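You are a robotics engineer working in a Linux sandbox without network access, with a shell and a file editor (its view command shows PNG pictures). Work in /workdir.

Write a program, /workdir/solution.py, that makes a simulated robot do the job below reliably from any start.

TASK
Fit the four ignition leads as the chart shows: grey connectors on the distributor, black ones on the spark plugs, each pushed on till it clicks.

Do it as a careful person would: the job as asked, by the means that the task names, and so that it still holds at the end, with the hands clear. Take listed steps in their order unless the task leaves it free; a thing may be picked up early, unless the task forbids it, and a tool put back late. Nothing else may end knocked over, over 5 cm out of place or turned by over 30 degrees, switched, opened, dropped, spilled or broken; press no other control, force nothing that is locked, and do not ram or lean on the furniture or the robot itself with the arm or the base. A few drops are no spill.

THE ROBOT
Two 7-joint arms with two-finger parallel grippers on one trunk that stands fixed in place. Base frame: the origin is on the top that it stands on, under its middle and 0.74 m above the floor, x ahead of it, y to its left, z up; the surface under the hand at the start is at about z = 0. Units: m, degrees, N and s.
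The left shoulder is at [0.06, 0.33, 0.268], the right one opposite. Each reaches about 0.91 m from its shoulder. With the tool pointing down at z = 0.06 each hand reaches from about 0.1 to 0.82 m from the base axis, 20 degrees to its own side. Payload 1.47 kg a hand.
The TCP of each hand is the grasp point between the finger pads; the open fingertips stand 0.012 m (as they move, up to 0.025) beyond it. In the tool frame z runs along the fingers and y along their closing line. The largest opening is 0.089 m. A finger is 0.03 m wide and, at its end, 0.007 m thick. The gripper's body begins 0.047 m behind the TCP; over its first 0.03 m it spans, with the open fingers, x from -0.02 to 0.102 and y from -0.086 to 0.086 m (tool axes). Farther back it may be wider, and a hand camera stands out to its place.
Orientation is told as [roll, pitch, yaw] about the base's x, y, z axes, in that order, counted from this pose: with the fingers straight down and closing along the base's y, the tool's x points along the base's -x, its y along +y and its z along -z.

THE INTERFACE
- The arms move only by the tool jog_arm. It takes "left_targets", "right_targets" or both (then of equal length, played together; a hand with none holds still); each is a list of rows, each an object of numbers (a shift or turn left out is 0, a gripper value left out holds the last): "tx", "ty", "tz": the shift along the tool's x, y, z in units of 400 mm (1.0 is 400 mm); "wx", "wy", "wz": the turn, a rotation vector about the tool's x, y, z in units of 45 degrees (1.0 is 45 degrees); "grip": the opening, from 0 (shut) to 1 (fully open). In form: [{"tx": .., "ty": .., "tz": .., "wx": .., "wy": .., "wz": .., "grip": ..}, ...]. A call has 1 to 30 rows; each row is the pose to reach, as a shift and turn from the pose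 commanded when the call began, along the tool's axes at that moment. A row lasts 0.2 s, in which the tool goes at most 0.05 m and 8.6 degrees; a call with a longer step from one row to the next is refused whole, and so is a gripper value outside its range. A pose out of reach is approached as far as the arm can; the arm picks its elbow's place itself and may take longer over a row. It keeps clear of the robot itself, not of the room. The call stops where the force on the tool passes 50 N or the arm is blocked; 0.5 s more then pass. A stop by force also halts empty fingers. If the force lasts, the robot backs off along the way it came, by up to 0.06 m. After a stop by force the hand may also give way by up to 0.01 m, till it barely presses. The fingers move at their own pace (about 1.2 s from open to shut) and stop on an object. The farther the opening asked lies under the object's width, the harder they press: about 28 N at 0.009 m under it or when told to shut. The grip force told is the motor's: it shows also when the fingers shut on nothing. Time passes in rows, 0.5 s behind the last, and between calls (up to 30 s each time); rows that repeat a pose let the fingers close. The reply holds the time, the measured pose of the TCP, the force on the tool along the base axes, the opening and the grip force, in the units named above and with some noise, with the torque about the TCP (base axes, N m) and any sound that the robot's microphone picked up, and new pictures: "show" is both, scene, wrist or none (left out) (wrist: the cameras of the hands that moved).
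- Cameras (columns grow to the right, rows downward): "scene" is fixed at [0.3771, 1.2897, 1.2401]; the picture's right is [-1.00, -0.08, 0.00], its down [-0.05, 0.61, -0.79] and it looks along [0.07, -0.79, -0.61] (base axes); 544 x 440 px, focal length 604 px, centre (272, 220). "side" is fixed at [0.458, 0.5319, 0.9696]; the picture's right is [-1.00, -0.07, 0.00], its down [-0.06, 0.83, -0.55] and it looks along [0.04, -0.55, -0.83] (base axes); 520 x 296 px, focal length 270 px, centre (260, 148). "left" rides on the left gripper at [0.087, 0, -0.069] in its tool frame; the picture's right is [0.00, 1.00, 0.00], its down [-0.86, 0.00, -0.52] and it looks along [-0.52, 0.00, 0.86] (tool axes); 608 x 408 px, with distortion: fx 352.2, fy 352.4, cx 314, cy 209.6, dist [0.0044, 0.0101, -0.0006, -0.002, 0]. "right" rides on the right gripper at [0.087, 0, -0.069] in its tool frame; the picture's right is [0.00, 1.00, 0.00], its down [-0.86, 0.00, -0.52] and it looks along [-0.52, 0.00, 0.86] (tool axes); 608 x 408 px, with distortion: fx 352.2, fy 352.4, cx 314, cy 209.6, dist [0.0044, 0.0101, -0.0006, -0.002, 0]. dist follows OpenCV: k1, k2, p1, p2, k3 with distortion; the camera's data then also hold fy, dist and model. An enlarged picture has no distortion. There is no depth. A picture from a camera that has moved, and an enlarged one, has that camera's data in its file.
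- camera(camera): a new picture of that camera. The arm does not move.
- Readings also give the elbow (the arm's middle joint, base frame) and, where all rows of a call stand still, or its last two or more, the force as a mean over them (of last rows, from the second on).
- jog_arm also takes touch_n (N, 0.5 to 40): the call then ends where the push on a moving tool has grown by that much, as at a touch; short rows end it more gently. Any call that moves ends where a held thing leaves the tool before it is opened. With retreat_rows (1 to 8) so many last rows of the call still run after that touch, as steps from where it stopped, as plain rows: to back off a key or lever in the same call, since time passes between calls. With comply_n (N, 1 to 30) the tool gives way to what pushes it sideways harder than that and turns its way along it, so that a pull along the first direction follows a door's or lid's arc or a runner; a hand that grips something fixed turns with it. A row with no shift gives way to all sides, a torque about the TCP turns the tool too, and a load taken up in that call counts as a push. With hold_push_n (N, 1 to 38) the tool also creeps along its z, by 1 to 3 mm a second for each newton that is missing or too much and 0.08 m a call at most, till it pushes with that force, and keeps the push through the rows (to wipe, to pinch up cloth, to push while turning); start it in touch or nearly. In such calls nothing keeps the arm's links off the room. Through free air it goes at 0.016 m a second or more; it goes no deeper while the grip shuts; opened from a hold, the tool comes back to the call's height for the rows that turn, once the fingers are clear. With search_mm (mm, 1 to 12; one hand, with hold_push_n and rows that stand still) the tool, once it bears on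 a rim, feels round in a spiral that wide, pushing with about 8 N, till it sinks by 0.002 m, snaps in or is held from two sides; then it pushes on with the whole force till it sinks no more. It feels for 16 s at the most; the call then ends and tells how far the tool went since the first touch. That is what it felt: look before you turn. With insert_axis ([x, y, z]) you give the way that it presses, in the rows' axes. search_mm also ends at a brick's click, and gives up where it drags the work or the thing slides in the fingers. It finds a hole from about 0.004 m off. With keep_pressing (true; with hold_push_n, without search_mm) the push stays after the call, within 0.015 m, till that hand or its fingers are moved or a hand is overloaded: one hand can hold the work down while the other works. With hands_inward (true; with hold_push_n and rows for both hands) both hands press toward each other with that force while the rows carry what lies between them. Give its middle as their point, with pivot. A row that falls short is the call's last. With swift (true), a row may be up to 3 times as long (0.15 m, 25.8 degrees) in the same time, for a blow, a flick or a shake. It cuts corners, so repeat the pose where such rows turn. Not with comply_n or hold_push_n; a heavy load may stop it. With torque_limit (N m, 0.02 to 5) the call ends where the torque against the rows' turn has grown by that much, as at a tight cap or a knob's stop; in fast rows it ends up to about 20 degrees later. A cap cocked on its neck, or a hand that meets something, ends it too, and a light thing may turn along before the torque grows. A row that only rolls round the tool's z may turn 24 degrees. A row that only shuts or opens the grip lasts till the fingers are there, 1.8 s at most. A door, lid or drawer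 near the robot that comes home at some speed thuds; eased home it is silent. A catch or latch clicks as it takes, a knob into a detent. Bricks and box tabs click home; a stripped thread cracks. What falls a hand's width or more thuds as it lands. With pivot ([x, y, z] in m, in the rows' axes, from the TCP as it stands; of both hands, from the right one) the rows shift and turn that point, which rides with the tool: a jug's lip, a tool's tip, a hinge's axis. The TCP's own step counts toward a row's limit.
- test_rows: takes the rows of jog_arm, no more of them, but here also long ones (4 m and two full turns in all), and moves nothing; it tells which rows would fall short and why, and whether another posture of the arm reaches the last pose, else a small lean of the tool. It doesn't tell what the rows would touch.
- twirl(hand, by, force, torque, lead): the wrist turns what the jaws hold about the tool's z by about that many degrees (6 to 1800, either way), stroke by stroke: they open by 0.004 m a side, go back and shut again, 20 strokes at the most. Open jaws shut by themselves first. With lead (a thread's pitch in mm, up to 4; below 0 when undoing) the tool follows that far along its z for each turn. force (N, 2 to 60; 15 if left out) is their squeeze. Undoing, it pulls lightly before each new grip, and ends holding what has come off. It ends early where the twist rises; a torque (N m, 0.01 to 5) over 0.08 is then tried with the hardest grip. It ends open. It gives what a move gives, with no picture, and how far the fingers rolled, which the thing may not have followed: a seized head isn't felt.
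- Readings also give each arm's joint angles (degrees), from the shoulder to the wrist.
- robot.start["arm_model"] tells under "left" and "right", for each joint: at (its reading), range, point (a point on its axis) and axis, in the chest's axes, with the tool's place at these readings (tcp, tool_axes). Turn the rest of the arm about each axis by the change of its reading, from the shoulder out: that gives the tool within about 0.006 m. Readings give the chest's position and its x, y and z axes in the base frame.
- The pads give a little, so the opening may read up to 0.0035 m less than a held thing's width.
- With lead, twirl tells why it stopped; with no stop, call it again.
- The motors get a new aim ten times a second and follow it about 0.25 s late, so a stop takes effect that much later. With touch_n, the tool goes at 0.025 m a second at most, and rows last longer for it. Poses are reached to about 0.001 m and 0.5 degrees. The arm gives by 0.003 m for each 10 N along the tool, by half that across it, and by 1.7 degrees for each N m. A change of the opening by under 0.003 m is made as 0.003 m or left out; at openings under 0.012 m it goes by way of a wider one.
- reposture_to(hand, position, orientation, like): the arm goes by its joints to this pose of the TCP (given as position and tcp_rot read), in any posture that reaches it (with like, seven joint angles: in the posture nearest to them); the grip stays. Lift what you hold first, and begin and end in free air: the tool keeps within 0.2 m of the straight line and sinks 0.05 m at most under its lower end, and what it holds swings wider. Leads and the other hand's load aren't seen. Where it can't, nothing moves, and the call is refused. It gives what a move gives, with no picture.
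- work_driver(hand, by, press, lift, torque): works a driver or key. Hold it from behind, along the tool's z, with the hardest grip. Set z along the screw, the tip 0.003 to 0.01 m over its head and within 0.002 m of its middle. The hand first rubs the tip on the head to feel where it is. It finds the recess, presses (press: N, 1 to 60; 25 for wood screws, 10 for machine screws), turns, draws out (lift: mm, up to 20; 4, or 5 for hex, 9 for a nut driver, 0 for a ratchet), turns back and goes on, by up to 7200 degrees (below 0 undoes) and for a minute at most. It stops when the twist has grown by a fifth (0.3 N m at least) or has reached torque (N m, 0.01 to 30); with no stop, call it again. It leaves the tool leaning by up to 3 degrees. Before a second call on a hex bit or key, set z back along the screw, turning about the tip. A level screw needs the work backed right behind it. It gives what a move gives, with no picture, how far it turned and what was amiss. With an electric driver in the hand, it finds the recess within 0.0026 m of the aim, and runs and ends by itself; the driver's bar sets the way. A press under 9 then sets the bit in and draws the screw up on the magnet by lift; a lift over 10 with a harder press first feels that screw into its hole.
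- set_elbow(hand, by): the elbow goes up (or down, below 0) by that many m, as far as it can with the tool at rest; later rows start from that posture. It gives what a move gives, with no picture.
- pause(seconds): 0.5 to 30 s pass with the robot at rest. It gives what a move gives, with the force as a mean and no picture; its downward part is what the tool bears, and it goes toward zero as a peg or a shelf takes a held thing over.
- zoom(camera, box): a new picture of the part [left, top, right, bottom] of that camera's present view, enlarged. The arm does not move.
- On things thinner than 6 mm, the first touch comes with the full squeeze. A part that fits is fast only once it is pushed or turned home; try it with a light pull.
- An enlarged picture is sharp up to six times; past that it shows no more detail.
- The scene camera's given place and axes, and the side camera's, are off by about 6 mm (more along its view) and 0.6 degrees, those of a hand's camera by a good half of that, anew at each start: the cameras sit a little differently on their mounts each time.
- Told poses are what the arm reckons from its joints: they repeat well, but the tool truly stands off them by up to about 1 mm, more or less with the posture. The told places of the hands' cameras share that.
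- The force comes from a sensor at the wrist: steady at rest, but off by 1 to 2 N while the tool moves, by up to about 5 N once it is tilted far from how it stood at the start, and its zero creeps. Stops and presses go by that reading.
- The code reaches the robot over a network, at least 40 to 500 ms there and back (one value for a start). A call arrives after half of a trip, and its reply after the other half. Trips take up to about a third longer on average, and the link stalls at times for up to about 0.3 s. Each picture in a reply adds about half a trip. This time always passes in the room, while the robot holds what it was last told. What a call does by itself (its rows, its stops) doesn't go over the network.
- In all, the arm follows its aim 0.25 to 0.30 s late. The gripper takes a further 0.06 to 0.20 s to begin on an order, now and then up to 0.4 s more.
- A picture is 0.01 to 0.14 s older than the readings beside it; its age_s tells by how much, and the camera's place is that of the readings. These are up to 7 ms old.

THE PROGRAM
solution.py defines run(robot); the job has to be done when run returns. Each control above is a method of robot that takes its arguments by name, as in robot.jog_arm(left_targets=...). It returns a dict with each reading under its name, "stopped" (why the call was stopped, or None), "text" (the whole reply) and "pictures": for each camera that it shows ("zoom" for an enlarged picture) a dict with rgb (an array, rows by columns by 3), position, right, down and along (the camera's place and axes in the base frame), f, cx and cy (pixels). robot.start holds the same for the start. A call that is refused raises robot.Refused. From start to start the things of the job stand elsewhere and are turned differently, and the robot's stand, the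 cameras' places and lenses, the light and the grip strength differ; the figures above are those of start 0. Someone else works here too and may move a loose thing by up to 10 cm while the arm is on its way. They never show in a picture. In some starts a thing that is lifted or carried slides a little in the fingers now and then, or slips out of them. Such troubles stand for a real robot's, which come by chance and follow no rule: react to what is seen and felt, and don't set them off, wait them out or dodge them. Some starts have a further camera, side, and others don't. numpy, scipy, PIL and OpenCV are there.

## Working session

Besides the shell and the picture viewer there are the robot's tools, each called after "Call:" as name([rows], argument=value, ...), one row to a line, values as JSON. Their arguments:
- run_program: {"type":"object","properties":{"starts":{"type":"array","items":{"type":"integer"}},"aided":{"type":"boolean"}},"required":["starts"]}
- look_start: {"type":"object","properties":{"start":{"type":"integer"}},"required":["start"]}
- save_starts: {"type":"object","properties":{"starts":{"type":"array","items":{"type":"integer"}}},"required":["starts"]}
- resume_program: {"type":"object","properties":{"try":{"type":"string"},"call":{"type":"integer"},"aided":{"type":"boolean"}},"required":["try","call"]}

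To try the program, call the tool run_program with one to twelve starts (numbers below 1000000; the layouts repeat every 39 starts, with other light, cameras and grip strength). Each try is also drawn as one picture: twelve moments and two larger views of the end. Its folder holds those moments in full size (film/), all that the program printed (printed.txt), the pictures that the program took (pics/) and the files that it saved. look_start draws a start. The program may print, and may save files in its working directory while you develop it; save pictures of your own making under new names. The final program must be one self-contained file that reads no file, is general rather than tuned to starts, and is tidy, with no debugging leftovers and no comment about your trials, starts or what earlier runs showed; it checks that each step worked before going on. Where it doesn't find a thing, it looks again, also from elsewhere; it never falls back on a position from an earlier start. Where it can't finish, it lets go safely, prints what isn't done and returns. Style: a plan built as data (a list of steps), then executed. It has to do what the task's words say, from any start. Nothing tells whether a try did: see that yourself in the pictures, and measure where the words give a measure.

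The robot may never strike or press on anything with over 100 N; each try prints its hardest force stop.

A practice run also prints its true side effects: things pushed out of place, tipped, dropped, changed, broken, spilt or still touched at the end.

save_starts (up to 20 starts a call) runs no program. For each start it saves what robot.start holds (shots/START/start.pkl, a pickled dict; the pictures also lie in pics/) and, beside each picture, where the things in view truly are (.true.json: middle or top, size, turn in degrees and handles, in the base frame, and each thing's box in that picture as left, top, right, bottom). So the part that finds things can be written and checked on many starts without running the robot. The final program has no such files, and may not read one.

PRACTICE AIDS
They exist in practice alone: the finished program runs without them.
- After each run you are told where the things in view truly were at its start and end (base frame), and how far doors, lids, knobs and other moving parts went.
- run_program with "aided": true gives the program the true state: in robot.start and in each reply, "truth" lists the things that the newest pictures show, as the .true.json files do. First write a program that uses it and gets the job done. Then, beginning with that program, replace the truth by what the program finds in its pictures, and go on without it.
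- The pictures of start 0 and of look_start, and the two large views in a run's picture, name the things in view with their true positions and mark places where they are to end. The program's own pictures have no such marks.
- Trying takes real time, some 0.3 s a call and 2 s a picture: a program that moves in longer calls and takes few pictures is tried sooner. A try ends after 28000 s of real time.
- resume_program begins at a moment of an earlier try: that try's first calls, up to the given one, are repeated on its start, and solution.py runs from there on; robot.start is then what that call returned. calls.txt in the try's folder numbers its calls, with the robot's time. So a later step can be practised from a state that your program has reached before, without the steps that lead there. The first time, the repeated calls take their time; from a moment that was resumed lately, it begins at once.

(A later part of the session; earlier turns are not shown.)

Call:
resume_program(try="023_start71", call=609)

```text
start 71: the program ran to its end; ended at 1664 s after 219 calls; force stops 0; side effects: ign lead plug is still touched; picture: runs/025_start71/film.png
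truly, at the start (base frame, m): red ignition lead middle [0.461, -0.553, 0.005]; short grey connector middle [0.366, -0.595, 0.01], turned 98.0 degrees; long black connector middle [0.348, -0.541, 0.009], turned 98.0 degrees; red ignition lead middle [0.346, -0.45, 0.005]; short grey connector middle [0.247, -0.484, 0.01], turned 93.0 degrees; long black connector middle [0.234, -0.428, 0.009], turned 93.0 degrees; red ignition lead middle [0.296, 0.038, 0.005]; long black connector middle [0.201, 0.098, 0.009], turned 73.0 degrees; red ignition lead middle [0.216, 0.178, 0.005]; short grey connector middle [0.111, 0.178, 0.01], turned 74.0 degrees; long black connector middle [0.117, 0.235, 0.009], turned 75.0 degrees; wiring chart middle [-0.037, -0.629, 0.133], turned 93.0 degrees
truly, at the end (base frame, m): red ignition lead middle [0.455, -0.237, 0.113]; short grey connector middle [0.371, -0.228, 0.075], turned 88.0 degrees; long black connector middle [0.334, -0.239, 0.148], turned 92.0 degrees; red ignition lead middle [0.466, -0.254, 0.126]; short grey connector middle [0.372, -0.201, 0.103], turned 87.0 degrees; long black connector middle [0.369, -0.319, 0.152], turned 92.0 degrees; red ignition lead middle [0.475, 0.133, 0.005]; short grey connector middle [0.383, 0.099, 0.01], turned 89.0 degrees; long black connector middle [0.362, 0.129, 0.009], turned 105.0 degrees; red ignition lead middle [0.448, -0.129, 0.097]; short grey connector middle [0.371, -0.2, 0.048], turned 90.0 degrees; long black connector middle [0.328, -0.08, 0.15], turned 90.0 degrees
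None -1
```

```bash
cd /workdir && cat runs/025*/log.txt | cut -c1-220
```

```text
[626 1325s] [0 0] 0.0002 0 0 END 19.1 top 17 10.0:6,-3,-2 10.7:7,-1,-1 11.1:10,-4,-2 13.6:11,-4,-1 13.9:13,-4,-2 14.1:14,-2,-1 14.3:16,-2,-1 14.7:17,-1,-1
[644 1353s] [0 0] 0.0003 0.00015 0 END 20.6 top 19 12.8:5,-2,-1 13.2:7,-1,-1 13.4:9,-1,-0 13.8:12,-2,-1 14.3:13,2,1 14.4:15,0,0 14.7:18,-0,0 15.1:19,-0,-0
[659 1383s] [0 0] 0.0003 0.00015 0.002 END 19.8 top 14 12.7:5,-2,-1 13.9:7,-1,-1 14.1:9,-1,-1 14.6:12,-0,-0 15.0:14,-0,1
[674 1407s] [2.5 0. ] 0.0002 0 0 END 19.6 top 12 8.8:3,-1,-0 8.7:6,-3,-1 8.8:9,-4,-2 9.5:12,-6,-2 10.2:12,-4,-1 17.3:8,-3,0 17.5:11,-3,-1
[688 1429s] [2.5 0. ] 0.0003 0.00015 0 END 20.1 top 9 9.3:5,-2,-1 9.8:8,-3,-2 14.5:5,-1,0 14.5:7,-1,0 14.9:9,2,0
[702 1457s] [2.5 0. ] 0.0003 0.00015 0.002 END 20.2 top 10 9.1:5,-2,-1 13.9:4,-4,-1 13.9:6,1,0 14.7:9,-1,0 15.2:10,2,1
[716 1479s] [0.  2.5] 0.0002 0 0 END 20.6 top 11 8.6:3,-1,-0 9.0:5,-1,-2 10.7:7,-3,-3 14.7:6,-2,-3 14.8:8,0,-2 15.0:11,-4,-3
[732 1504s] [0.  2.5] 0.0003 0.00015 0 END 7.8 top 19 8.0:6,-2,-1 7.7:8,-1,-0 7.8:11,0,-0 7.8:13,0,-0 7.8:15,0,-0 7.8:17,-0,0 7.8:19,1,0
[746 1530s] [0.  2.5] 0.0003 0.00015 0.002 END 20.2 top 9 9.2:6,-2,-2 13.0:4,2,-1 14.0:7,-1,-2 14.9:9,-0,-0 17.5:9,0,1
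[759 1551s] [-2.5  0. ] 0.0002 0 0 END 19.4 top 9 7.4:6,-1,-1 9.2:6,2,1 13.6:4,3,0 14.4:6,1,-1 15.0:9,-1,-1
[773 1573s] [-2.5  0. ] 0.0003 0.00015 0 END 19.3 top 12 8.6:4,1,0 10.0:5,2,0 14.0:5,0,-1 14.2:7,-1,-1 14.6:10,-3,-2 15.1:12,-1,-1
[786 1596s] [-2.5  0. ] 0.0003 0.00015 0.002 END 18.1 top 9 8.7:3,1,0 10.4:4,2,-0 13.6:4,-0,-1 14.4:7,-1,-1 15.1:9,-2,-1
[800 1619s] [ 0.  -2.5] 0.0002 0 0 END 20.6 top 12 13.8:5,-2,1 14.4:7,-0,1 14.4:11,-4,-1 14.9:12,-2,0
[814 1641s] [ 0.  -2.5] 0.0003 0.00015 0 END 20.6 top 11 14.0:4,-0,-0 14.0:8,-3,-1 14.4:9,-2,-1 15.3:11,-2,-2
[827 1663s] [ 0.  -2.5] 0.0003 0.00015 0.002 END 18.9 top 8 13.5:5,-2,-1 13.8:7,-2,-2 15.2:8,-0,-2
[828 1663s] inhand True left hold [-3.545  0.     8.296] pitch 7.3 w 0.0182 black connector 0.67 at [ 0.002 -0.118  0.15 ]
```

```bash
cd /workdir && ls && wc -l parts/*.py && cat build.sh && cat parts/10_base.py
```

```text
adj.pkl
build.sh
cal.pkl
coarse.pkl
coarse.py
dev.py
devlib.py
e1.py
e10.py
e2.py
e3.py
e4.py
e5.py
e6.py
e7.py
e8.py
e9.py
e9_full.py
eng_tab.py
engines.json
held.pkl
kin.py
last.sh
lg.sh
mk.sh
montage.py
parts
parts_018
parts_019
pics
pr.sh
r1.py
reach.py
reach2.py
res.py
runs
sh.sh
shots
solution.py
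start0
t1.py
t10.py
t11.py
t12.py
t13.py
t14.py
t15.py
t16.py
t17.py
t18.py
t19.py
t2.py
t20.py
t3.py
t4.py
t5.py
t6.py
t6b.py
t7.py
t8.py
t9.py
topview.py
v
x1.py
x2.py
x3.py
x4.py
x5.py
xlib.py
  142 parts/10_base.py
   65 parts/20_picture.py
  180 parts/30_engine.py
  205 parts/40_connector.py
  578 parts/50_job.py
   94 parts/90_dev.py
 1264 total
#!/bin/bash
# build.sh [final]
if [ "$1" = final ]; then cat parts/[0-8]*.py > solution.py; else cat parts/*.py > solution.py; fi
python -c "import ast;ast.parse(open('solution.py').read())"
from collections import namedtuple
from itertools import combinations

import cv2
import numpy as np
from scipy.optimize import least_squares
from scipy.spatial.transform import Rotation

UP = np.array([0.0, 0.0, 1.0])
FULL_OPENING = 0.089
CAMERA_PLACE, CAMERA_SIGHT = np.array([0.087, 0, -0.069]), np.array([-0.517, 0, 0.856])  # in the tool's axes


class Trouble(Exception):
    """A step did not work; the message says what was seen or felt."""


# ---------------------------------------------------------------- geometry

def unit(v):
    return v / np.linalg.norm(v, axis=-1, keepdims=True)


def level(heading):
    """The horizontal unit vector with this heading in degrees."""
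    return np.array([np.cos(np.radians(heading)), np.sin(np.radians(heading)), 0.0])


def heading_of(v):
    return np.degrees(np.arctan2(v[1], v[0]))


def pitched(heading, pitch):
    """The unit vector with this heading that rises by `pitch` degrees."""
    return level(heading) * np.cos(np.radians(pitch)) + UP * np.sin(np.radians(pitch))


def turn(axis, degrees):
    return Rotation.from_rotvec(unit(np.asarray(axis, float)) * degrees, degrees=True).as_matrix()


def turn_between(a, b):
    """The rotation vector, in degrees, that takes the axes a to the axes b."""
    return Rotation.from_matrix(b @ a.T).as_rotvec(degrees=True)


def tool_axes(axis, roll=0.0, tilt=0.0, side=UP):
    """Tool axes for jaws that close across `axis`, with the hand on the given side of it.

    `roll` swings the hand round the axis and `tilt` leans it towards where the axis points.
    """
    z = -unit(side - axis * (side @ axis))
    return turn(axis, roll) @ np.column_stack([axis, np.cross(z, axis), z]) @ turn([0, 1, 0], -tilt)


def part_way(start, end, part):
    spin = Rotation.from_rotvec(turn_between(start[1], end[1]) * part, degrees=True).as_matrix()
    return start[0] + (end[0] - start[0]) * part, spin @ start[1]


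def look_pose(target, distance, heading, elevation, roll=0.0):
    """The tool pose whose camera looks down at the target from this heading and elevation."""
    axes = tool_axes(level(heading), roll, 59 - elevation)
    return target - axes @ (CAMERA_PLACE + distance * CAMERA_SIGHT), axes


# ---------------------------------------------------------------- the robot

class Rig:
    """Moves the two hands by absolute poses and keeps the newest readings."""

    def __init__(self, robot):
        self.robot = robot
        self.reply = robot.start
        self.aim = {hand: self.pose(hand) for hand in ("left", "right")}

    def pose(self, hand):
        angles = Rotation.from_euler("xyz", self.reply[hand + "_tcp_rot"], degrees=True)
        return np.array(self.reply[hand + "_position"]), angles.as_matrix() @ np.diag([-1.0, 1.0, -1.0])

    def force(self, hand):
        return np.array(self.reply[hand + "_wrist_force"])

    def width(self, hand):
        return self.reply[hand + "_gripper_width"]

    def rows(self, hand, poses):
        origin, axes = self.aim[hand]
        rows = []
        for place, towards in poses:
            values = np.r_[axes.T @ (place - origin) / 0.4, axes.T @ turn_between(axes, towards) / 45]
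            rows.append(dict(zip(("tx", "ty", "tz", "wx", "wy", "wz"), map(float, values))))
        return rows

    def reaches(self, hand, *route):
        return "every row is in reach" in self.robot.test_rows(**{hand + "_targets": self.rows(hand, route)})["text"]

    def move(self, routes, step=0.035, swing=7.0, settle=0, **options):
        """Takes each hand along its list of poses, leg by leg together. False if it was stopped or fell short."""
        paths = {hand: [self.aim[hand]] for hand in routes}
        for leg in zip(*routes.values()):
            ways = [(paths[hand][-1], end) for hand, end in zip(routes, leg)]
            count = int(max(max(np.linalg.norm(end[0] - start[0]) / step, np.linalg.norm(turn_between(start[1], end[1])) / swing)
                            for start, end in ways)) + 1
            for hand, way in zip(routes, ways):
                paths[hand] += [part_way(*way, row / count) for row in range(1, count + 1)]
        paths = {hand: path[1:] + path[-1:] * settle for hand, path in paths.items()}
        for first in range(0, len(next(iter(paths.values()))), 24):
            parts = {hand: path[first:first + 24] for hand, path in paths.items()}
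            self.reply = self.robot.jog_arm(**{hand + "_targets": self.rows(hand, part) for hand, part in parts.items()}, **options)
            missed = [hand for hand, part in parts.items() if self.reply["stopped"]
                      or "short by" in self.reply["text"] and not self.is_at(hand, *part[-1])]
            self.aim.update({hand: self.pose(hand) if hand in missed else part[-1] for hand, part in parts.items()})
            if missed:
                return False
        return True

    def is_at(self, hand, place, axes):
        here, towards = self.pose(hand)
        return np.linalg.norm(here - place) < 0.003 and np.linalg.norm(turn_between(towards, axes)) < 1.5

    def unwind(self, hand, place, axes):
        """Goes to a pose in free air by the joints, ending with the elbow up and the wrist mid-range."""
        arm = self.robot.start["arm_model"][hand]
        bearing = heading_of(place - arm["point"][0])
        twist = (heading_of(axes[:, 0]) - bearing + 180) % 360 - 180
        like = [bearing * np.sign(arm["axis"][0][2]), -10, 0, 105, 0, 85, twist * np.sign(arm["axis"][6][2])]
        angles = Rotation.from_matrix(axes @ np.diag([-1.0, 1.0, -1.0])).as_euler("xyz", degrees=True)
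        self.reply = self.robot.reposture_to(hand=hand, position=place.tolist(), orientation=angles.tolist(),
                                             like=[float(angle) for angle in like])
        self.aim[hand] = (place, axes) if self.is_at(hand, place, axes) else self.pose(hand)

    def go(self, hand, *route, **options):
        return self.move({hand: route}, **options)

    def shift(self, hand, by, **options):
        place, axes = self.aim[hand]
        return self.go(hand, (place + by, axes), **options)

    def grip(self, hand, width):
        self.reply = self.robot.jog_arm(**{hand + "_targets": [{"grip": width / FULL_OPENING}]})
        return self.width(hand)
```

```bash
cd /workdir && cat parts/20_picture.py parts/30_engine.py
```

```text
# ---------------------------------------------------------------- pictures

class Picture:
    """A picture freed of distortion, with its camera's place and axes (right, down, along)."""

    def __init__(self, data, mount=np.zeros(6), bench=None):
        self.focal = np.array([data["f"], data.get("fy", data["f"])])
        self.centre = np.array([data["cx"], data["cy"]]) - 0.5
        self.rgb = data["rgb"]
        if "dist" in data:
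            lens = np.array([[self.focal[0], 0, data["cx"]], [0, self.focal[1], data["cy"]], [0, 0, 1]])
            self.rgb = cv2.undistort(self.rgb, lens, np.array(data["dist"], float))
        self.told = np.array(data["position"]), np.column_stack([data["right"], data["down"], data["along"]])
        self.remount(mount)
        self.light = np.log(cv2.GaussianBlur(self.rgb.astype(np.float32), (0, 0), 0.8) + 4)
        tones = self.light @ np.array([[1 / 3, 1, -1], [1 / 3, -1, 0], [1 / 3, 0, 1]], np.float32)
        self.bench = bench_tones(tones) if bench is None else bench
        self.tones = np.moveaxis(tones - self.bench, -1, 0).copy()

    def remount(self, mount):
        """Corrects the told camera by a shift (m) and a turn (rad) in its own axes."""
        place, axes = self.told
        self.place = place + axes @ mount[:3]
        self.axes = axes @ Rotation.from_rotvec(mount[3:]).as_matrix()

    def depth(self, points):
        return (points - self.place) @ self.axes[:, 2]

    def project(self, points):
        local = (points - self.place) @ self.axes
        return local[..., :2] / np.maximum(local[..., 2:], 1e-3) * self.focal + self.centre

    def rays(self, pixels):
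        flat = (pixels - self.centre) / self.focal
        return unit(np.concatenate([flat, np.ones_like(flat[..., :1])], -1) @ self.axes.T)

    def on_level(self, pixels, height):
        rays = self.rays(pixels)
        return self.place + rays * (height - self.place[2]) / np.minimum(rays[..., 2:], -1e-3)

    def shows(self, pixels, margin=2):
        return np.all((pixels > margin) & (pixels < np.array(self.rgb.shape[1::-1]) - 1 - margin), axis=-1)


def sample(image, pixels):
    """The image's values at these pixel places; zero outside it."""
    flat = pixels.reshape(-1, 2).astype(np.float32)
    grid = np.resize(flat, (len(flat) // 1024 + 1, 1024, 2))
    values = cv2.remap(image, grid, None, cv2.INTER_LINEAR)
    return values.reshape(-1, *image.shape[2:])[:len(flat)].reshape(pixels.shape[:-1] + image.shape[2:])


def ramp(values, low, high):
    return np.clip((values - low) / (high - low), 0, 1)


def bench_tones(tones):
    """The bench's brightness, red less green and blue less red: it is the picture's large dull-blue area."""
    tones = tones[tones[..., 0] > 3.6]
    counts, warm, blue = np.histogram2d(tones[:, 1], tones[:, 2], (20, 28), ((-0.4, 0), (0.04, 0.6)))
    row, column = np.unravel_index(np.argmax(cv2.GaussianBlur(counts, (0, 0), 1)), counts.shape)
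    near = tones[np.hypot(tones[:, 1] - warm[row] - 0.01, tones[:, 2] - blue[column] - 0.01) < 0.08]
    return np.median(near, 0) if len(near) else np.array([4.7, -0.18, 0.33], np.float32)


# ---------------------------------------------------------------- the engine
# Engine axes: n points out of the side with the plugs, u from plug 1 to plug 4, z up.
# The origin lies on the bench under the middle of the distributor's tower tips.

N, U, Z = np.eye(3)
TOWERS = {1: (0, 0, 0.103), 3: (0, 0.028, 0.075), 4: (0, 0, 0.047), 2: (0, -0.028, 0.075)}
PLUGS = {number: (-0.04, -0.2 + 0.08 * number, 0.15) for number in (1, 2, 3, 4)}


def oblong(first, second):
    """Points round a rectangle with these half sides, and the outward normal at each."""
    steps = np.linspace(-0.8, 0.8, 9)[:, None]
    sides = [(sign * a, b) for a, b in ((first, second), (second, first)) for sign in (1, -1)]
    return np.vstack([a + steps * b for a, b in sides]), np.repeat([unit(a) for a, _ in sides], len(steps), 0)


def ring(inner, outer):
    angles = np.radians(np.arange(0, 360, 15))[:, None]
    spokes = np.cos(angles) * U + np.sin(angles) * Z
    return np.vstack([spokes * outer, spokes * inner]), np.vstack([spokes, -spokes])


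WHITE, BRASS = np.ones(3, np.float32) / 3, np.array([1.5, -1.5, 0], np.float32)
# Flat marks to measure by: middle, the way it faces, outline, and the colour by which it stands out.
MARKS = ([((-0.096, u - 0.025, 0.1537), N, oblong(0.0082 * U, 0.0093 * Z), WHITE) for _, u, _ in PLUGS.values()]
         + [((-0.114, u, 0.172), Z, oblong(0.011 * U, 0.011 * N), WHITE) for _, u, _ in PLUGS.values()]
         + [((-0.0957, u, 0.0845), N, ring(0.009, 0.014), BRASS) for u in (-0.12, 0.12)])


class Frame:
    """The engine's place on the bench."""

    def __init__(self, x, y, z, heading):
        self.origin, self.heading, self.axes = np.array([x, y, z]), heading, turn(UP, heading)
        self.n, self.u = self.axes[:, 0], self.axes[:, 1]

    def __call__(self, *place):
        return self.origin + np.squeeze(place) @ self.axes.T

    def local(self, points):
        return (points - self.origin) @ self.axes


def patch(n, u, z, facing):
    """A grid of points on a flat piece of the engine, each with the way it faces."""
    spans = [np.linspace(*span, int(np.ptp(span) / 0.025) + 2) if np.ndim(span) else [span] for span in (n, u, z)]
    points = np.stack(np.meshgrid(*spans), -1).reshape(-1, 3)
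    return np.hstack([points, np.tile(facing, (len(points), 1))])


SKIN = {
    "green": np.vstack([patch(-0.096, (0.06, 0.155), (0.03, 0.11), N), patch(-0.096, (-0.155, -0.06), (0.03, 0.11), N),
                        patch(-0.21, (-0.155, 0.155), (0.03, 0.11), -N),
                        patch((-0.2, -0.1), -0.165, (0.03, 0.11), -U), patch((-0.2, -0.1), 0.165, (0.09, 0.11), U)]),
    "red": np.vstack([patch((-0.05, -0.02), (-0.02, 0.02), 0.108, Z), patch(-0.013, (-0.02, 0.02), (0.06, 0.09), N)]),
    "dark": np.vstack([patch((-0.182, -0.174), (-0.14, 0.14), 0.212, Z), patch((-0.14, -0.132), (-0.14, 0.14), 0.212, Z)]),
    "white": np.vstack([patch((-0.16, -0.152), (-0.035, 0.09), 0.215, Z)]
                       + [patch((-0.066, -0.052), u, 0.152, Z) for _, u, _ in PLUGS.values()]),
    "bench": np.vstack([patch((-0.25, -0.24), (-0.2, 0.2), 0, Z), patch((-0.05, -0.04), (0.08, 0.2), 0, Z),
                        patch((-0.05, -0.04), (-0.2, -0.08), 0, Z), patch((-0.24, -0.05), -0.215, 0, Z),
                        patch((-0.24, -0.05), 0.225, 0, Z)]),
}


def skin_maps(picture):
    """How much each pixel looks like each part of the engine, less how much it looks like the bench."""
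    bright, warm, blue = picture.tones
    bench = ramp(-np.hypot(warm, blue), -0.2, -0.1)
    plain = ramp(-np.hypot(warm - 0.17, blue + 0.33), -0.3, -0.18)
    maps = {"green": ramp(-warm, 0.1, 0.25) * ramp(-blue - warm, 0.1, 0.25), "red": ramp(warm, 0.6, 0.85),
            "dark": plain * ramp(-bright, 0.3, 0.6), "white": plain * ramp(bright, 0.0, 0.3)}
    return {**{part: values - bench for part, values in maps.items()}, "bench": 0.5 * bench - maps["green"]}


def skin_score(picture, maps, guesses):
    """How well the picture shows the engine's colours, for each guess (x, y, heading)."""
    axes = Rotation.from_rotvec(guesses[:, 2:] * UP, degrees=True).as_matrix().transpose(0, 2, 1)
    total = 0
    for part, skin in SKIN.items():
        points = (guesses * [1, 1, 0])[:, None] + skin[:, :3] @ axes
        facing = np.sum(skin[:, 3:] @ axes * unit(picture.place - points), -1) > 0.15
        total += (sample(maps[part], picture.project(points)) * facing).sum(1) / np.maximum(facing.sum(1), 0.3 * len(skin))
    return total


def sight_engine(pictures):
    """The engine's rough place by its colours, and the score of that match."""
    views = [(picture, skin_maps(picture)) for picture in pictures]

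    def best_of(guesses, count):
        scores = sum(skin_score(picture, maps, guesses) for picture, maps in views) / len(views)
        order = np.argsort(-scores)[:count]
        return guesses[order], scores[order[0]]

    def lattice(*spans):
        return np.stack(np.meshgrid(*spans), -1).reshape(-1, 3)

    guesses, score = best_of(lattice(np.arange(0.15, 0.8, 0.03), np.arange(-0.5, 0.4, 0.03), np.arange(-180, 180, 15)), 30)
    for size in (1, 0.5, 0.25, 0.12):
        steps = lattice(*[np.linspace(-1, 1, 5)] * 3) * [0.02, 0.02, 8] * size
        guesses, score = best_of((guesses[:, None] + steps).reshape(-1, 3), 8)
    return Frame(*guesses[0, :2], 0, guesses[0, 2]), score


def find_marks(picture, engine, reach):
    """The marks that the picture shows within `reach` pixels of where they should be: (middle, pixel)."""
    found = []
    for middle, facing, (outline, normals), colour in MARKS:
        centre, rim = engine(middle), engine(middle + outline)
        if unit(picture.place - centre) @ engine.axes @ facing < 0.3 or not picture.shows(picture.project(rim), 6).all():
            continue
        tangents = unit(picture.project(rim + 0.001 * np.cross(normals, facing) @ engine.axes.T) - picture.project(rim))
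        across, edge, image = 1.2 * tangents[:, ::-1] * [1, -1], picture.project(rim), picture.light @ colour
        across *= np.sign(np.sum(across * (picture.project(rim + 0.001 * normals @ engine.axes.T) - edge), -1))[:, None]
        offset = np.zeros(2)
        for span in (np.arange(-reach, reach + 1), np.linspace(-1, 1, 11)):
            shifts = offset + np.stack(np.meshgrid(span, span), -1).reshape(-1, 1, 2)
            contrast = sample(image, edge - across + shifts) - sample(image, edge + across + shifts)
            best = np.argmax(np.mean(np.sign(contrast) * np.sqrt(np.abs(contrast)), 1))
            offset = shifts[best, 0]
        if np.mean(contrast[best] > 0.5 * max(np.median(contrast[best]), 0.12)) > 0.85:
            found.append((np.array(middle), picture.project(centre) + offset))
    return found


def adjust(pictures, rough, doubt):
    """The engine's place as one hand reckons it, that hand's true camera mount, and how many marks agree on them."""
    start = np.r_[rough.origin, rough.heading, np.zeros(6)]
    spread = np.array([doubt, doubt, 0.0007, 100 * doubt, 0.002, 0.002, 0.005, 0.004, 0.004, 0.004])

    def placed(values):
        for picture in pictures:
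            picture.remount(values[4:])
        return Frame(*values[:4])

    def misses(values):
        engine = placed(values)
        return np.array([picture.project(engine(middle)) - pixel for picture, middle, pixel in seen]).reshape(-1, 2)

    values = start
    for reach in (24, 8, 4):
        seen = [(picture, *mark) for picture in pictures for mark in find_marks(picture, placed(values), reach)]
        values = least_squares(lambda trial: np.r_[misses(trial).ravel() / 0.5, (trial - start) / spread], values,
                               x_scale=spread, loss="soft_l1").x
    return placed(values), values[4:], np.sum(np.linalg.norm(misses(values), axis=1) < 1.5)


# Boxes that the hand has to stay out of: (n, u, z) of two opposite corners.
SOLIDS = np.array([((-0.225, -0.195, 0), (-0.077, 0.195, 0.014)), ((-0.215, -0.17, 0), (-0.092, 0.17, 0.173)),
                   ((-0.2, -0.16, 0), (-0.125, 0.16, 0.228)), ((-0.19, 0.17, 0), (-0.07, 0.213, 0.09)),
                   ((-0.096, -0.042, 0.033), (0, 0.042, 0.117))]
                  + [((-0.096, u - 0.012, 0.138), (-0.04, u + 0.012, 0.162)) for _, u, _ in PLUGS.values()])


def hand_shape(opening):
    """Points all over the hand, in the tool's axes."""
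    half = opening / 2
    fingers = [(x, side * (half + y), z) for x in (-0.015, 0.015) for side in (-1, 1)
               for y, z in ((0.007, 0.025), (0.009, 0.01), (0.016, -0.005), (0.025, -0.02), (0.034, -0.037), (0.034, -0.055))]
    boxes = (((-0.038, 0.038), (-0.058, 0.058), (-0.15, -0.065)), ((-0.065, -0.038), (-0.03, 0.03), (-0.15, -0.1)),
             ((0.07, 0.104), (-0.022, 0.022), (-0.095, -0.055)), ((-0.045, 0.045), (-0.045, 0.045), (-0.3, -0.15)))
    return np.vstack([fingers] + [patch(*box, Z)[:, :3] for box in boxes])


def is_clear(engine, poses, opening, margin=0.004):
    """Whether the hand stays above the bench and out of the engine in all these poses."""
    shape = hand_shape(opening)
    points = engine.local(np.vstack([place + shape @ axes.T for place, axes in poses]))[:, None]
    inside = np.all((points > SOLIDS[:, 0] - margin) & (points < SOLIDS[:, 1] + margin), axis=2)
    return not inside.any() and points[..., 2].min() > -0.002


def bench_round(engine, pictures):
    """The bench's tones, taken from the bare bench in front of the engine."""
    points = engine(patch((-0.05, 0.06), (-0.15, 0.15), 0, Z)[:, :3])
    tones = [sample(np.dstack(picture.tones), picture.project(points))[picture.shows(picture.project(points), 20)] + picture.bench
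             for picture in pictures]
    return np.median(np.vstack(tones), 0)
```

```bash
cd /workdir && cat parts/40_connector.py
```

```text
# ---------------------------------------------------------------- the connectors

Kind = namedtuple("Kind", "name radius half shoulder brightness")
Connector = namedtuple("Connector", "kind centre axis score")  # the axis points from the mouth to the cable
GREY = Kind("grey connector", 0.010, 0.020, 0.008, (-0.85, -0.5, 0.5, 0.9))
BLACK = Kind("black connector", 0.009, 0.030, 0.018, (-9.0, -8.0, -0.35, -0.1))
CABLE = Kind("cable", 0.0035, None, None, None)
GOOD_MATCH = 0.62
LEVEL, IN_SPACE = (0.002 * np.eye(3)[:2], 0.08 * UP[None]), (0.003 * np.eye(3), 0.12 * np.eye(3))  # shifts and swings
ALL_WAYS = np.array([pitched(137.5 * index, np.degrees(np.arcsin(z))) for index, z in enumerate(np.linspace(-0.997, 0.997, 300))])


def redness(picture):
    return ramp(picture.tones[1], 0.55, 0.95)


def likeness(picture, kind):
    """How much each pixel looks like this kind of connector."""
    bright, warm, blue = picture.tones
    return (ramp(-np.hypot(warm - 0.2, blue + 0.38), -0.3, -0.16)
            * ramp(bright, *kind.brightness[:2]) * (1 - ramp(bright, *kind.brightness[2:])))


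def clutter(picture):
    """How unlike the bare bench each pixel is."""
    bright, warm, blue = picture.tones
    return np.maximum(ramp(np.hypot(warm, blue), 0.24, 0.34), ramp(-bright, 0.8, 1.0))


def placer(picture, centres, axes):
    """A function that gives the pixels of model points for each guess of a round thing's centre and axis.

    Model points are given along the axis, sideways in the picture, towards the camera, and towards
    that side of the mouth's rim which stands out against the background.
    """
    sight = unit(picture.place - centres)
    sideways = unit(np.cross(axes, sight))
    facing = np.cross(sideways, axes)
    bases = np.stack([axes, sideways, facing, facing * np.sign(np.sum(axes * sight, -1, keepdims=True))], 1)
    return lambda points: picture.project(centres[:, None] + points @ bases)


class Matcher:
    """Scores guesses of a connector's centre and axis against pictures."""

    def __init__(self, kind, pictures):
        self.kind = kind
        self.views = [(picture, likeness(picture, kind), redness(picture)) for picture in pictures]
        half, radius = kind.half, kind.radius

        def girth(s):
            return np.interp(s, [kind.shoulder, half], [radius, 0.004])

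        self.body = np.array([(s, 0.5 * side * girth(s), 0.8 * girth(s), 0)
                              for s in np.linspace(0.004 - half, half - 0.004, 7) for side in (-1, 0, 1)])
        self.cable = np.array([(half + s, 0.0015 * side, 0, 0) for s in (0.002, 0.004, 0.008, 0.012) for side in (-1, 1)])
        self.beside = np.array([(half + s, 0.007 * side, 0, 0) for side in (-1, 1) for s in (0.001, 0.005)])
        # Each outline point comes with the way that leads out of the connector there.
        outline = [((-half, radius * np.cos(a), 0, radius * np.sin(a)), (-1, np.cos(a), 0, np.sin(a)))
                   for a in np.radians(np.linspace(45, 135, 7))]
        outline += [((half, CABLE.radius * np.cos(a), CABLE.radius * np.sin(a), 0), (1, -0.5 * np.cos(a), -1, 0))
                    for a in np.radians([60, 80, 100, 120])]
        outline += [((s, side * girth(s), 0, 0), (0.4 * (s > kind.shoulder), side, 0, 0))
                    for s in np.linspace(0.002 - half, half - 0.003, 9) for side in (-1, 1)]
        outline += [((half + s, side * CABLE.radius, 0, 0), (0, side, 0, 0)) for s in (0.003, 0.007) for side in (-1, 1)]
        self.outline, self.outward = np.array(outline).transpose(1, 0, 2)

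    def rough(self, centres, axes):
        """Whether the body has its colour and the red cable comes out of its end."""
        total = 1
        for picture, like, red in self.views:
            place = placer(picture, centres, axes)
            total = total * sample(like, place(self.body[1::3])).mean(1) * sample(red, place(self.cable[::3])).mean(1)
        return total

    def fine(self, centres, axes):
        """The same, and whether the cable is thin and the outline stands out; near 1 for a good match."""
        total = 1
        for picture, like, red in self.views:
            place = placer(picture, centres, axes)
            edge = place(self.outline)
            across = 1.3 * unit(place(self.outline + 0.001 * self.outward) - edge + 1e-9)
            step = np.linalg.norm(sample(picture.light, edge - across) - sample(picture.light, edge + across), axis=-1)
            step = np.where(picture.shows(edge, 4), step, 0.15)
            terms = [sample(like, place(self.body)), sample(red, place(self.cable)), 1 - 0.6 * sample(red, place(self.beside))]
            total = total * 1.4 * np.mean(step / (step + 0.25), 1) * np.prod([0.15 + 0.85 * term.mean(1) for term in terms], 0)
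        return total ** (1 / len(self.views))

    def refine(self, centre, axis, shifts, swings):
        """Climbs to the best match nearby, shifting and swinging only along the given vectors."""
        chance = np.random.default_rng(0)
        for size in 0.78 ** np.arange(14):
            centres = centre + size * chance.normal(size=(200, len(shifts))) @ shifts
            axes = unit(axis + np.cross(size * chance.normal(size=(200, len(swings))) @ swings, axis))
            best = np.argsort(-self.fine(centres, axes))[:8]
            centre, axis = centres[best].mean(0), unit(axes[best].mean(0))
        return Connector(self.kind, centre, axis, float(self.fine(centre[None], axis[None])[0]))

    def settle(self, centre, axis):
        """The best match nearby; one that lies flat on the bench is preferred."""
        free = self.refine(centre, axis, *IN_SPACE)
        if free.centre[2] > self.kind.radius + 0.008:
            return free
        flat = self.refine(np.r_[free.centre[:2], self.kind.radius], level(heading_of(free.axis)), *LEVEL)
        return free if free.score > flat.score + 0.04 else flat

    def search(self, exits):
        """Tries all axes at each place where the cable may come out; gives the good matches, best first."""
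        centres = (exits[:, None] - ALL_WAYS * (self.kind.half + 0.001)).reshape(-1, 3)
        axes = np.tile(ALL_WAYS, (len(exits), 1))
        likely = np.argsort(-self.rough(centres, axes))[:12000]
        centres, axes, found = centres[likely], axes[likely], []
        scores = self.fine(centres, axes)
        while len(found) < 6 and scores.max() > 0.25:
            best = np.argmax(scores)
            found.append(self.settle(centres[best], axes[best]))
            scores[np.linalg.norm(centres - centres[best], axis=1) < 0.015] = 0
        return sorted((match for match in found if match.score > GOOD_MATCH), key=lambda match: -match.score)


def cable_ends(picture, kind):
    """Marks the red pixels next to the colour of this kind of connector."""
    near = cv2.dilate(cv2.blur(likeness(picture, kind), (3, 3)), np.ones((9, 9)))
    return np.float32(redness(picture) * near > 0.4)


def find_connectors(pictures, kind, near, reach, lowest=-0.005):
    """The connectors of this kind within `reach` of a place that at least two of the pictures show."""
    found = []
    for first, *others in [pictures, *combinations(pictures, 2)]:
        rays = first.rays(2.0 * np.argwhere(cable_ends(first, kind)[::2, ::2])[:, ::-1])
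        depths = np.linalg.norm(near - first.place) + np.arange(-reach, reach, 0.004)
        exits = (first.place + rays[:, None] * depths[:, None]).reshape(-1, 3)
        exits = exits[(np.linalg.norm(exits - near, axis=1) < reach) & (exits[:, 2] > lowest)]
        for picture in others:
            exits = exits[sample(cable_ends(picture, kind), picture.project(exits)) > 0.5]
        for known in found:
            exits = exits[np.linalg.norm(exits - known.centre - kind.half * known.axis, axis=1) > 0.016]
        for match in Matcher(kind, [first, *others]).search(exits[::len(exits) // 1500 + 1]) if len(exits) else ():
            if all(np.linalg.norm(match.centre - known.centre) > 0.016 for known in found):
                found.append(match)
    return found


def find_held(picture, expected, closing):
    """Where a connector sits between the fingers now, or None; it can only have slid or swung in their plane."""
    kind, tones = expected.kind, np.dstack(picture.tones)
    sight = unit(expected.centre - picture.place)
    across = np.cross(sight, closing)

    def steps(ends, axes, radius):
        arc = np.array([(0, radius * np.cos(a), radius * np.sin(a), 0) for a in np.radians(np.linspace(50, 130, 9))])
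        pixels = placer(picture, ends, axes)(arc)
        return sample(tones, pixels - (0, 2)) - sample(tones, pixels + (0, 2)), picture.shows(pixels, 6)

    # The place where the red cable begins is plain to see; the mouth's rim then tells a slide from a swing.
    shifts = np.arange(-0.02, 0.02, 0.0001)
    exits = expected.centre + kind.half * expected.axis + shifts[:, None] * across
    reddening = steps(exits, np.tile(expected.axis, (len(exits), 1)), CABLE.radius)[0][..., 1].mean(1)
    if reddening.max() < 0.25:
        return None
    shift, ray = shifts[np.argmax(reddening)], unit(exits[np.argmax(reddening)] - picture.place)
    axes = Rotation.from_rotvec(np.arange(-60, 60, 0.25)[:, None] * closing, degrees=True).apply(expected.axis)
    distances = (expected.centre + kind.half * axes - picture.place) @ sight / (ray @ sight)
    centres = picture.place + distances[:, None] * ray - kind.half * axes
    change, shown = steps(centres - kind.half * axes, axes, kind.radius)
    scores = np.where(shown, np.tanh(np.linalg.norm(change / (0.5, 0.3, 0.3), axis=-1)), 0.5).mean(1)
    scores -= 0.5 * (((centres - expected.centre) @ across - shift) / (abs(shift) + 0.001)) ** 2
    return Connector(kind, centres[np.argmax(scores)], axes[np.argmax(scores)], scores.max())


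def trace_cable(pictures, connector, length):
    """Points, 5 mm apart, along the cable that leaves a connector, as far as the pictures show it."""
    ridges = [cv2.GaussianBlur(redness(picture), (0, 0), 1.5) for picture in pictures]
    chance = np.random.default_rng(0)
    paths = connector.centre + connector.kind.half * connector.axis + np.array([[[-0.005], [0]]]) * connector.axis
    totals, misses = np.zeros(1), 0
    while paths.shape[1] * 0.005 < length and misses < 3:
        parents = np.arange(4000) % len(paths)
        ahead = unit(paths[parents, -1] - paths[parents, -2])
        ways = unit(ahead + chance.normal(0, 0.15, ahead.shape))
        points = paths[parents, -1] + 0.005 * ways
        fits = np.array([sample(ridge, picture.project(points)) for picture, ridge in zip(pictures, ridges)])
        totals = totals[parents] + fits.mean(0) - 3 * np.sum((ways - ahead) ** 2, 1) - 300 * np.maximum(0, 0.003 - points[:, 2])
        best = np.argsort(-totals)[:100]
        paths, totals = np.concatenate([paths[parents[best]], points[best, None]], 1), totals[best]
        misses = misses + 1 if fits[:, best[0]].min() < 0.3 else 0
    return paths[0, 1:paths.shape[1] - misses]


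def room_beside(views, spot, axes):
    """The free gap on the tighter side of a thing for fingers that come along these tool axes.

    `views` holds pictures with maps of what is in the way: space is free where any of them looks through it.
    """
    gaps = np.arange(0.003, 0.02, 0.001)
    x, side, z, gap = np.meshgrid(np.linspace(-0.015, 0.017, 9), (-1, 1), np.arange(-0.05, 0.01, 0.003), gaps)
    points = spot.centre + np.stack([x, side * (spot.kind.radius + gap), z], -1) @ axes.T
    taken = points[..., 2] > 0.003
    for picture, obstacles in views:
        pixels = picture.project(points[taken])
        taken[taken] = (sample(obstacles, pixels) > 0.5) | ~picture.shows(pixels, 8)
    return gap[taken].min(initial=gaps[-1])
```

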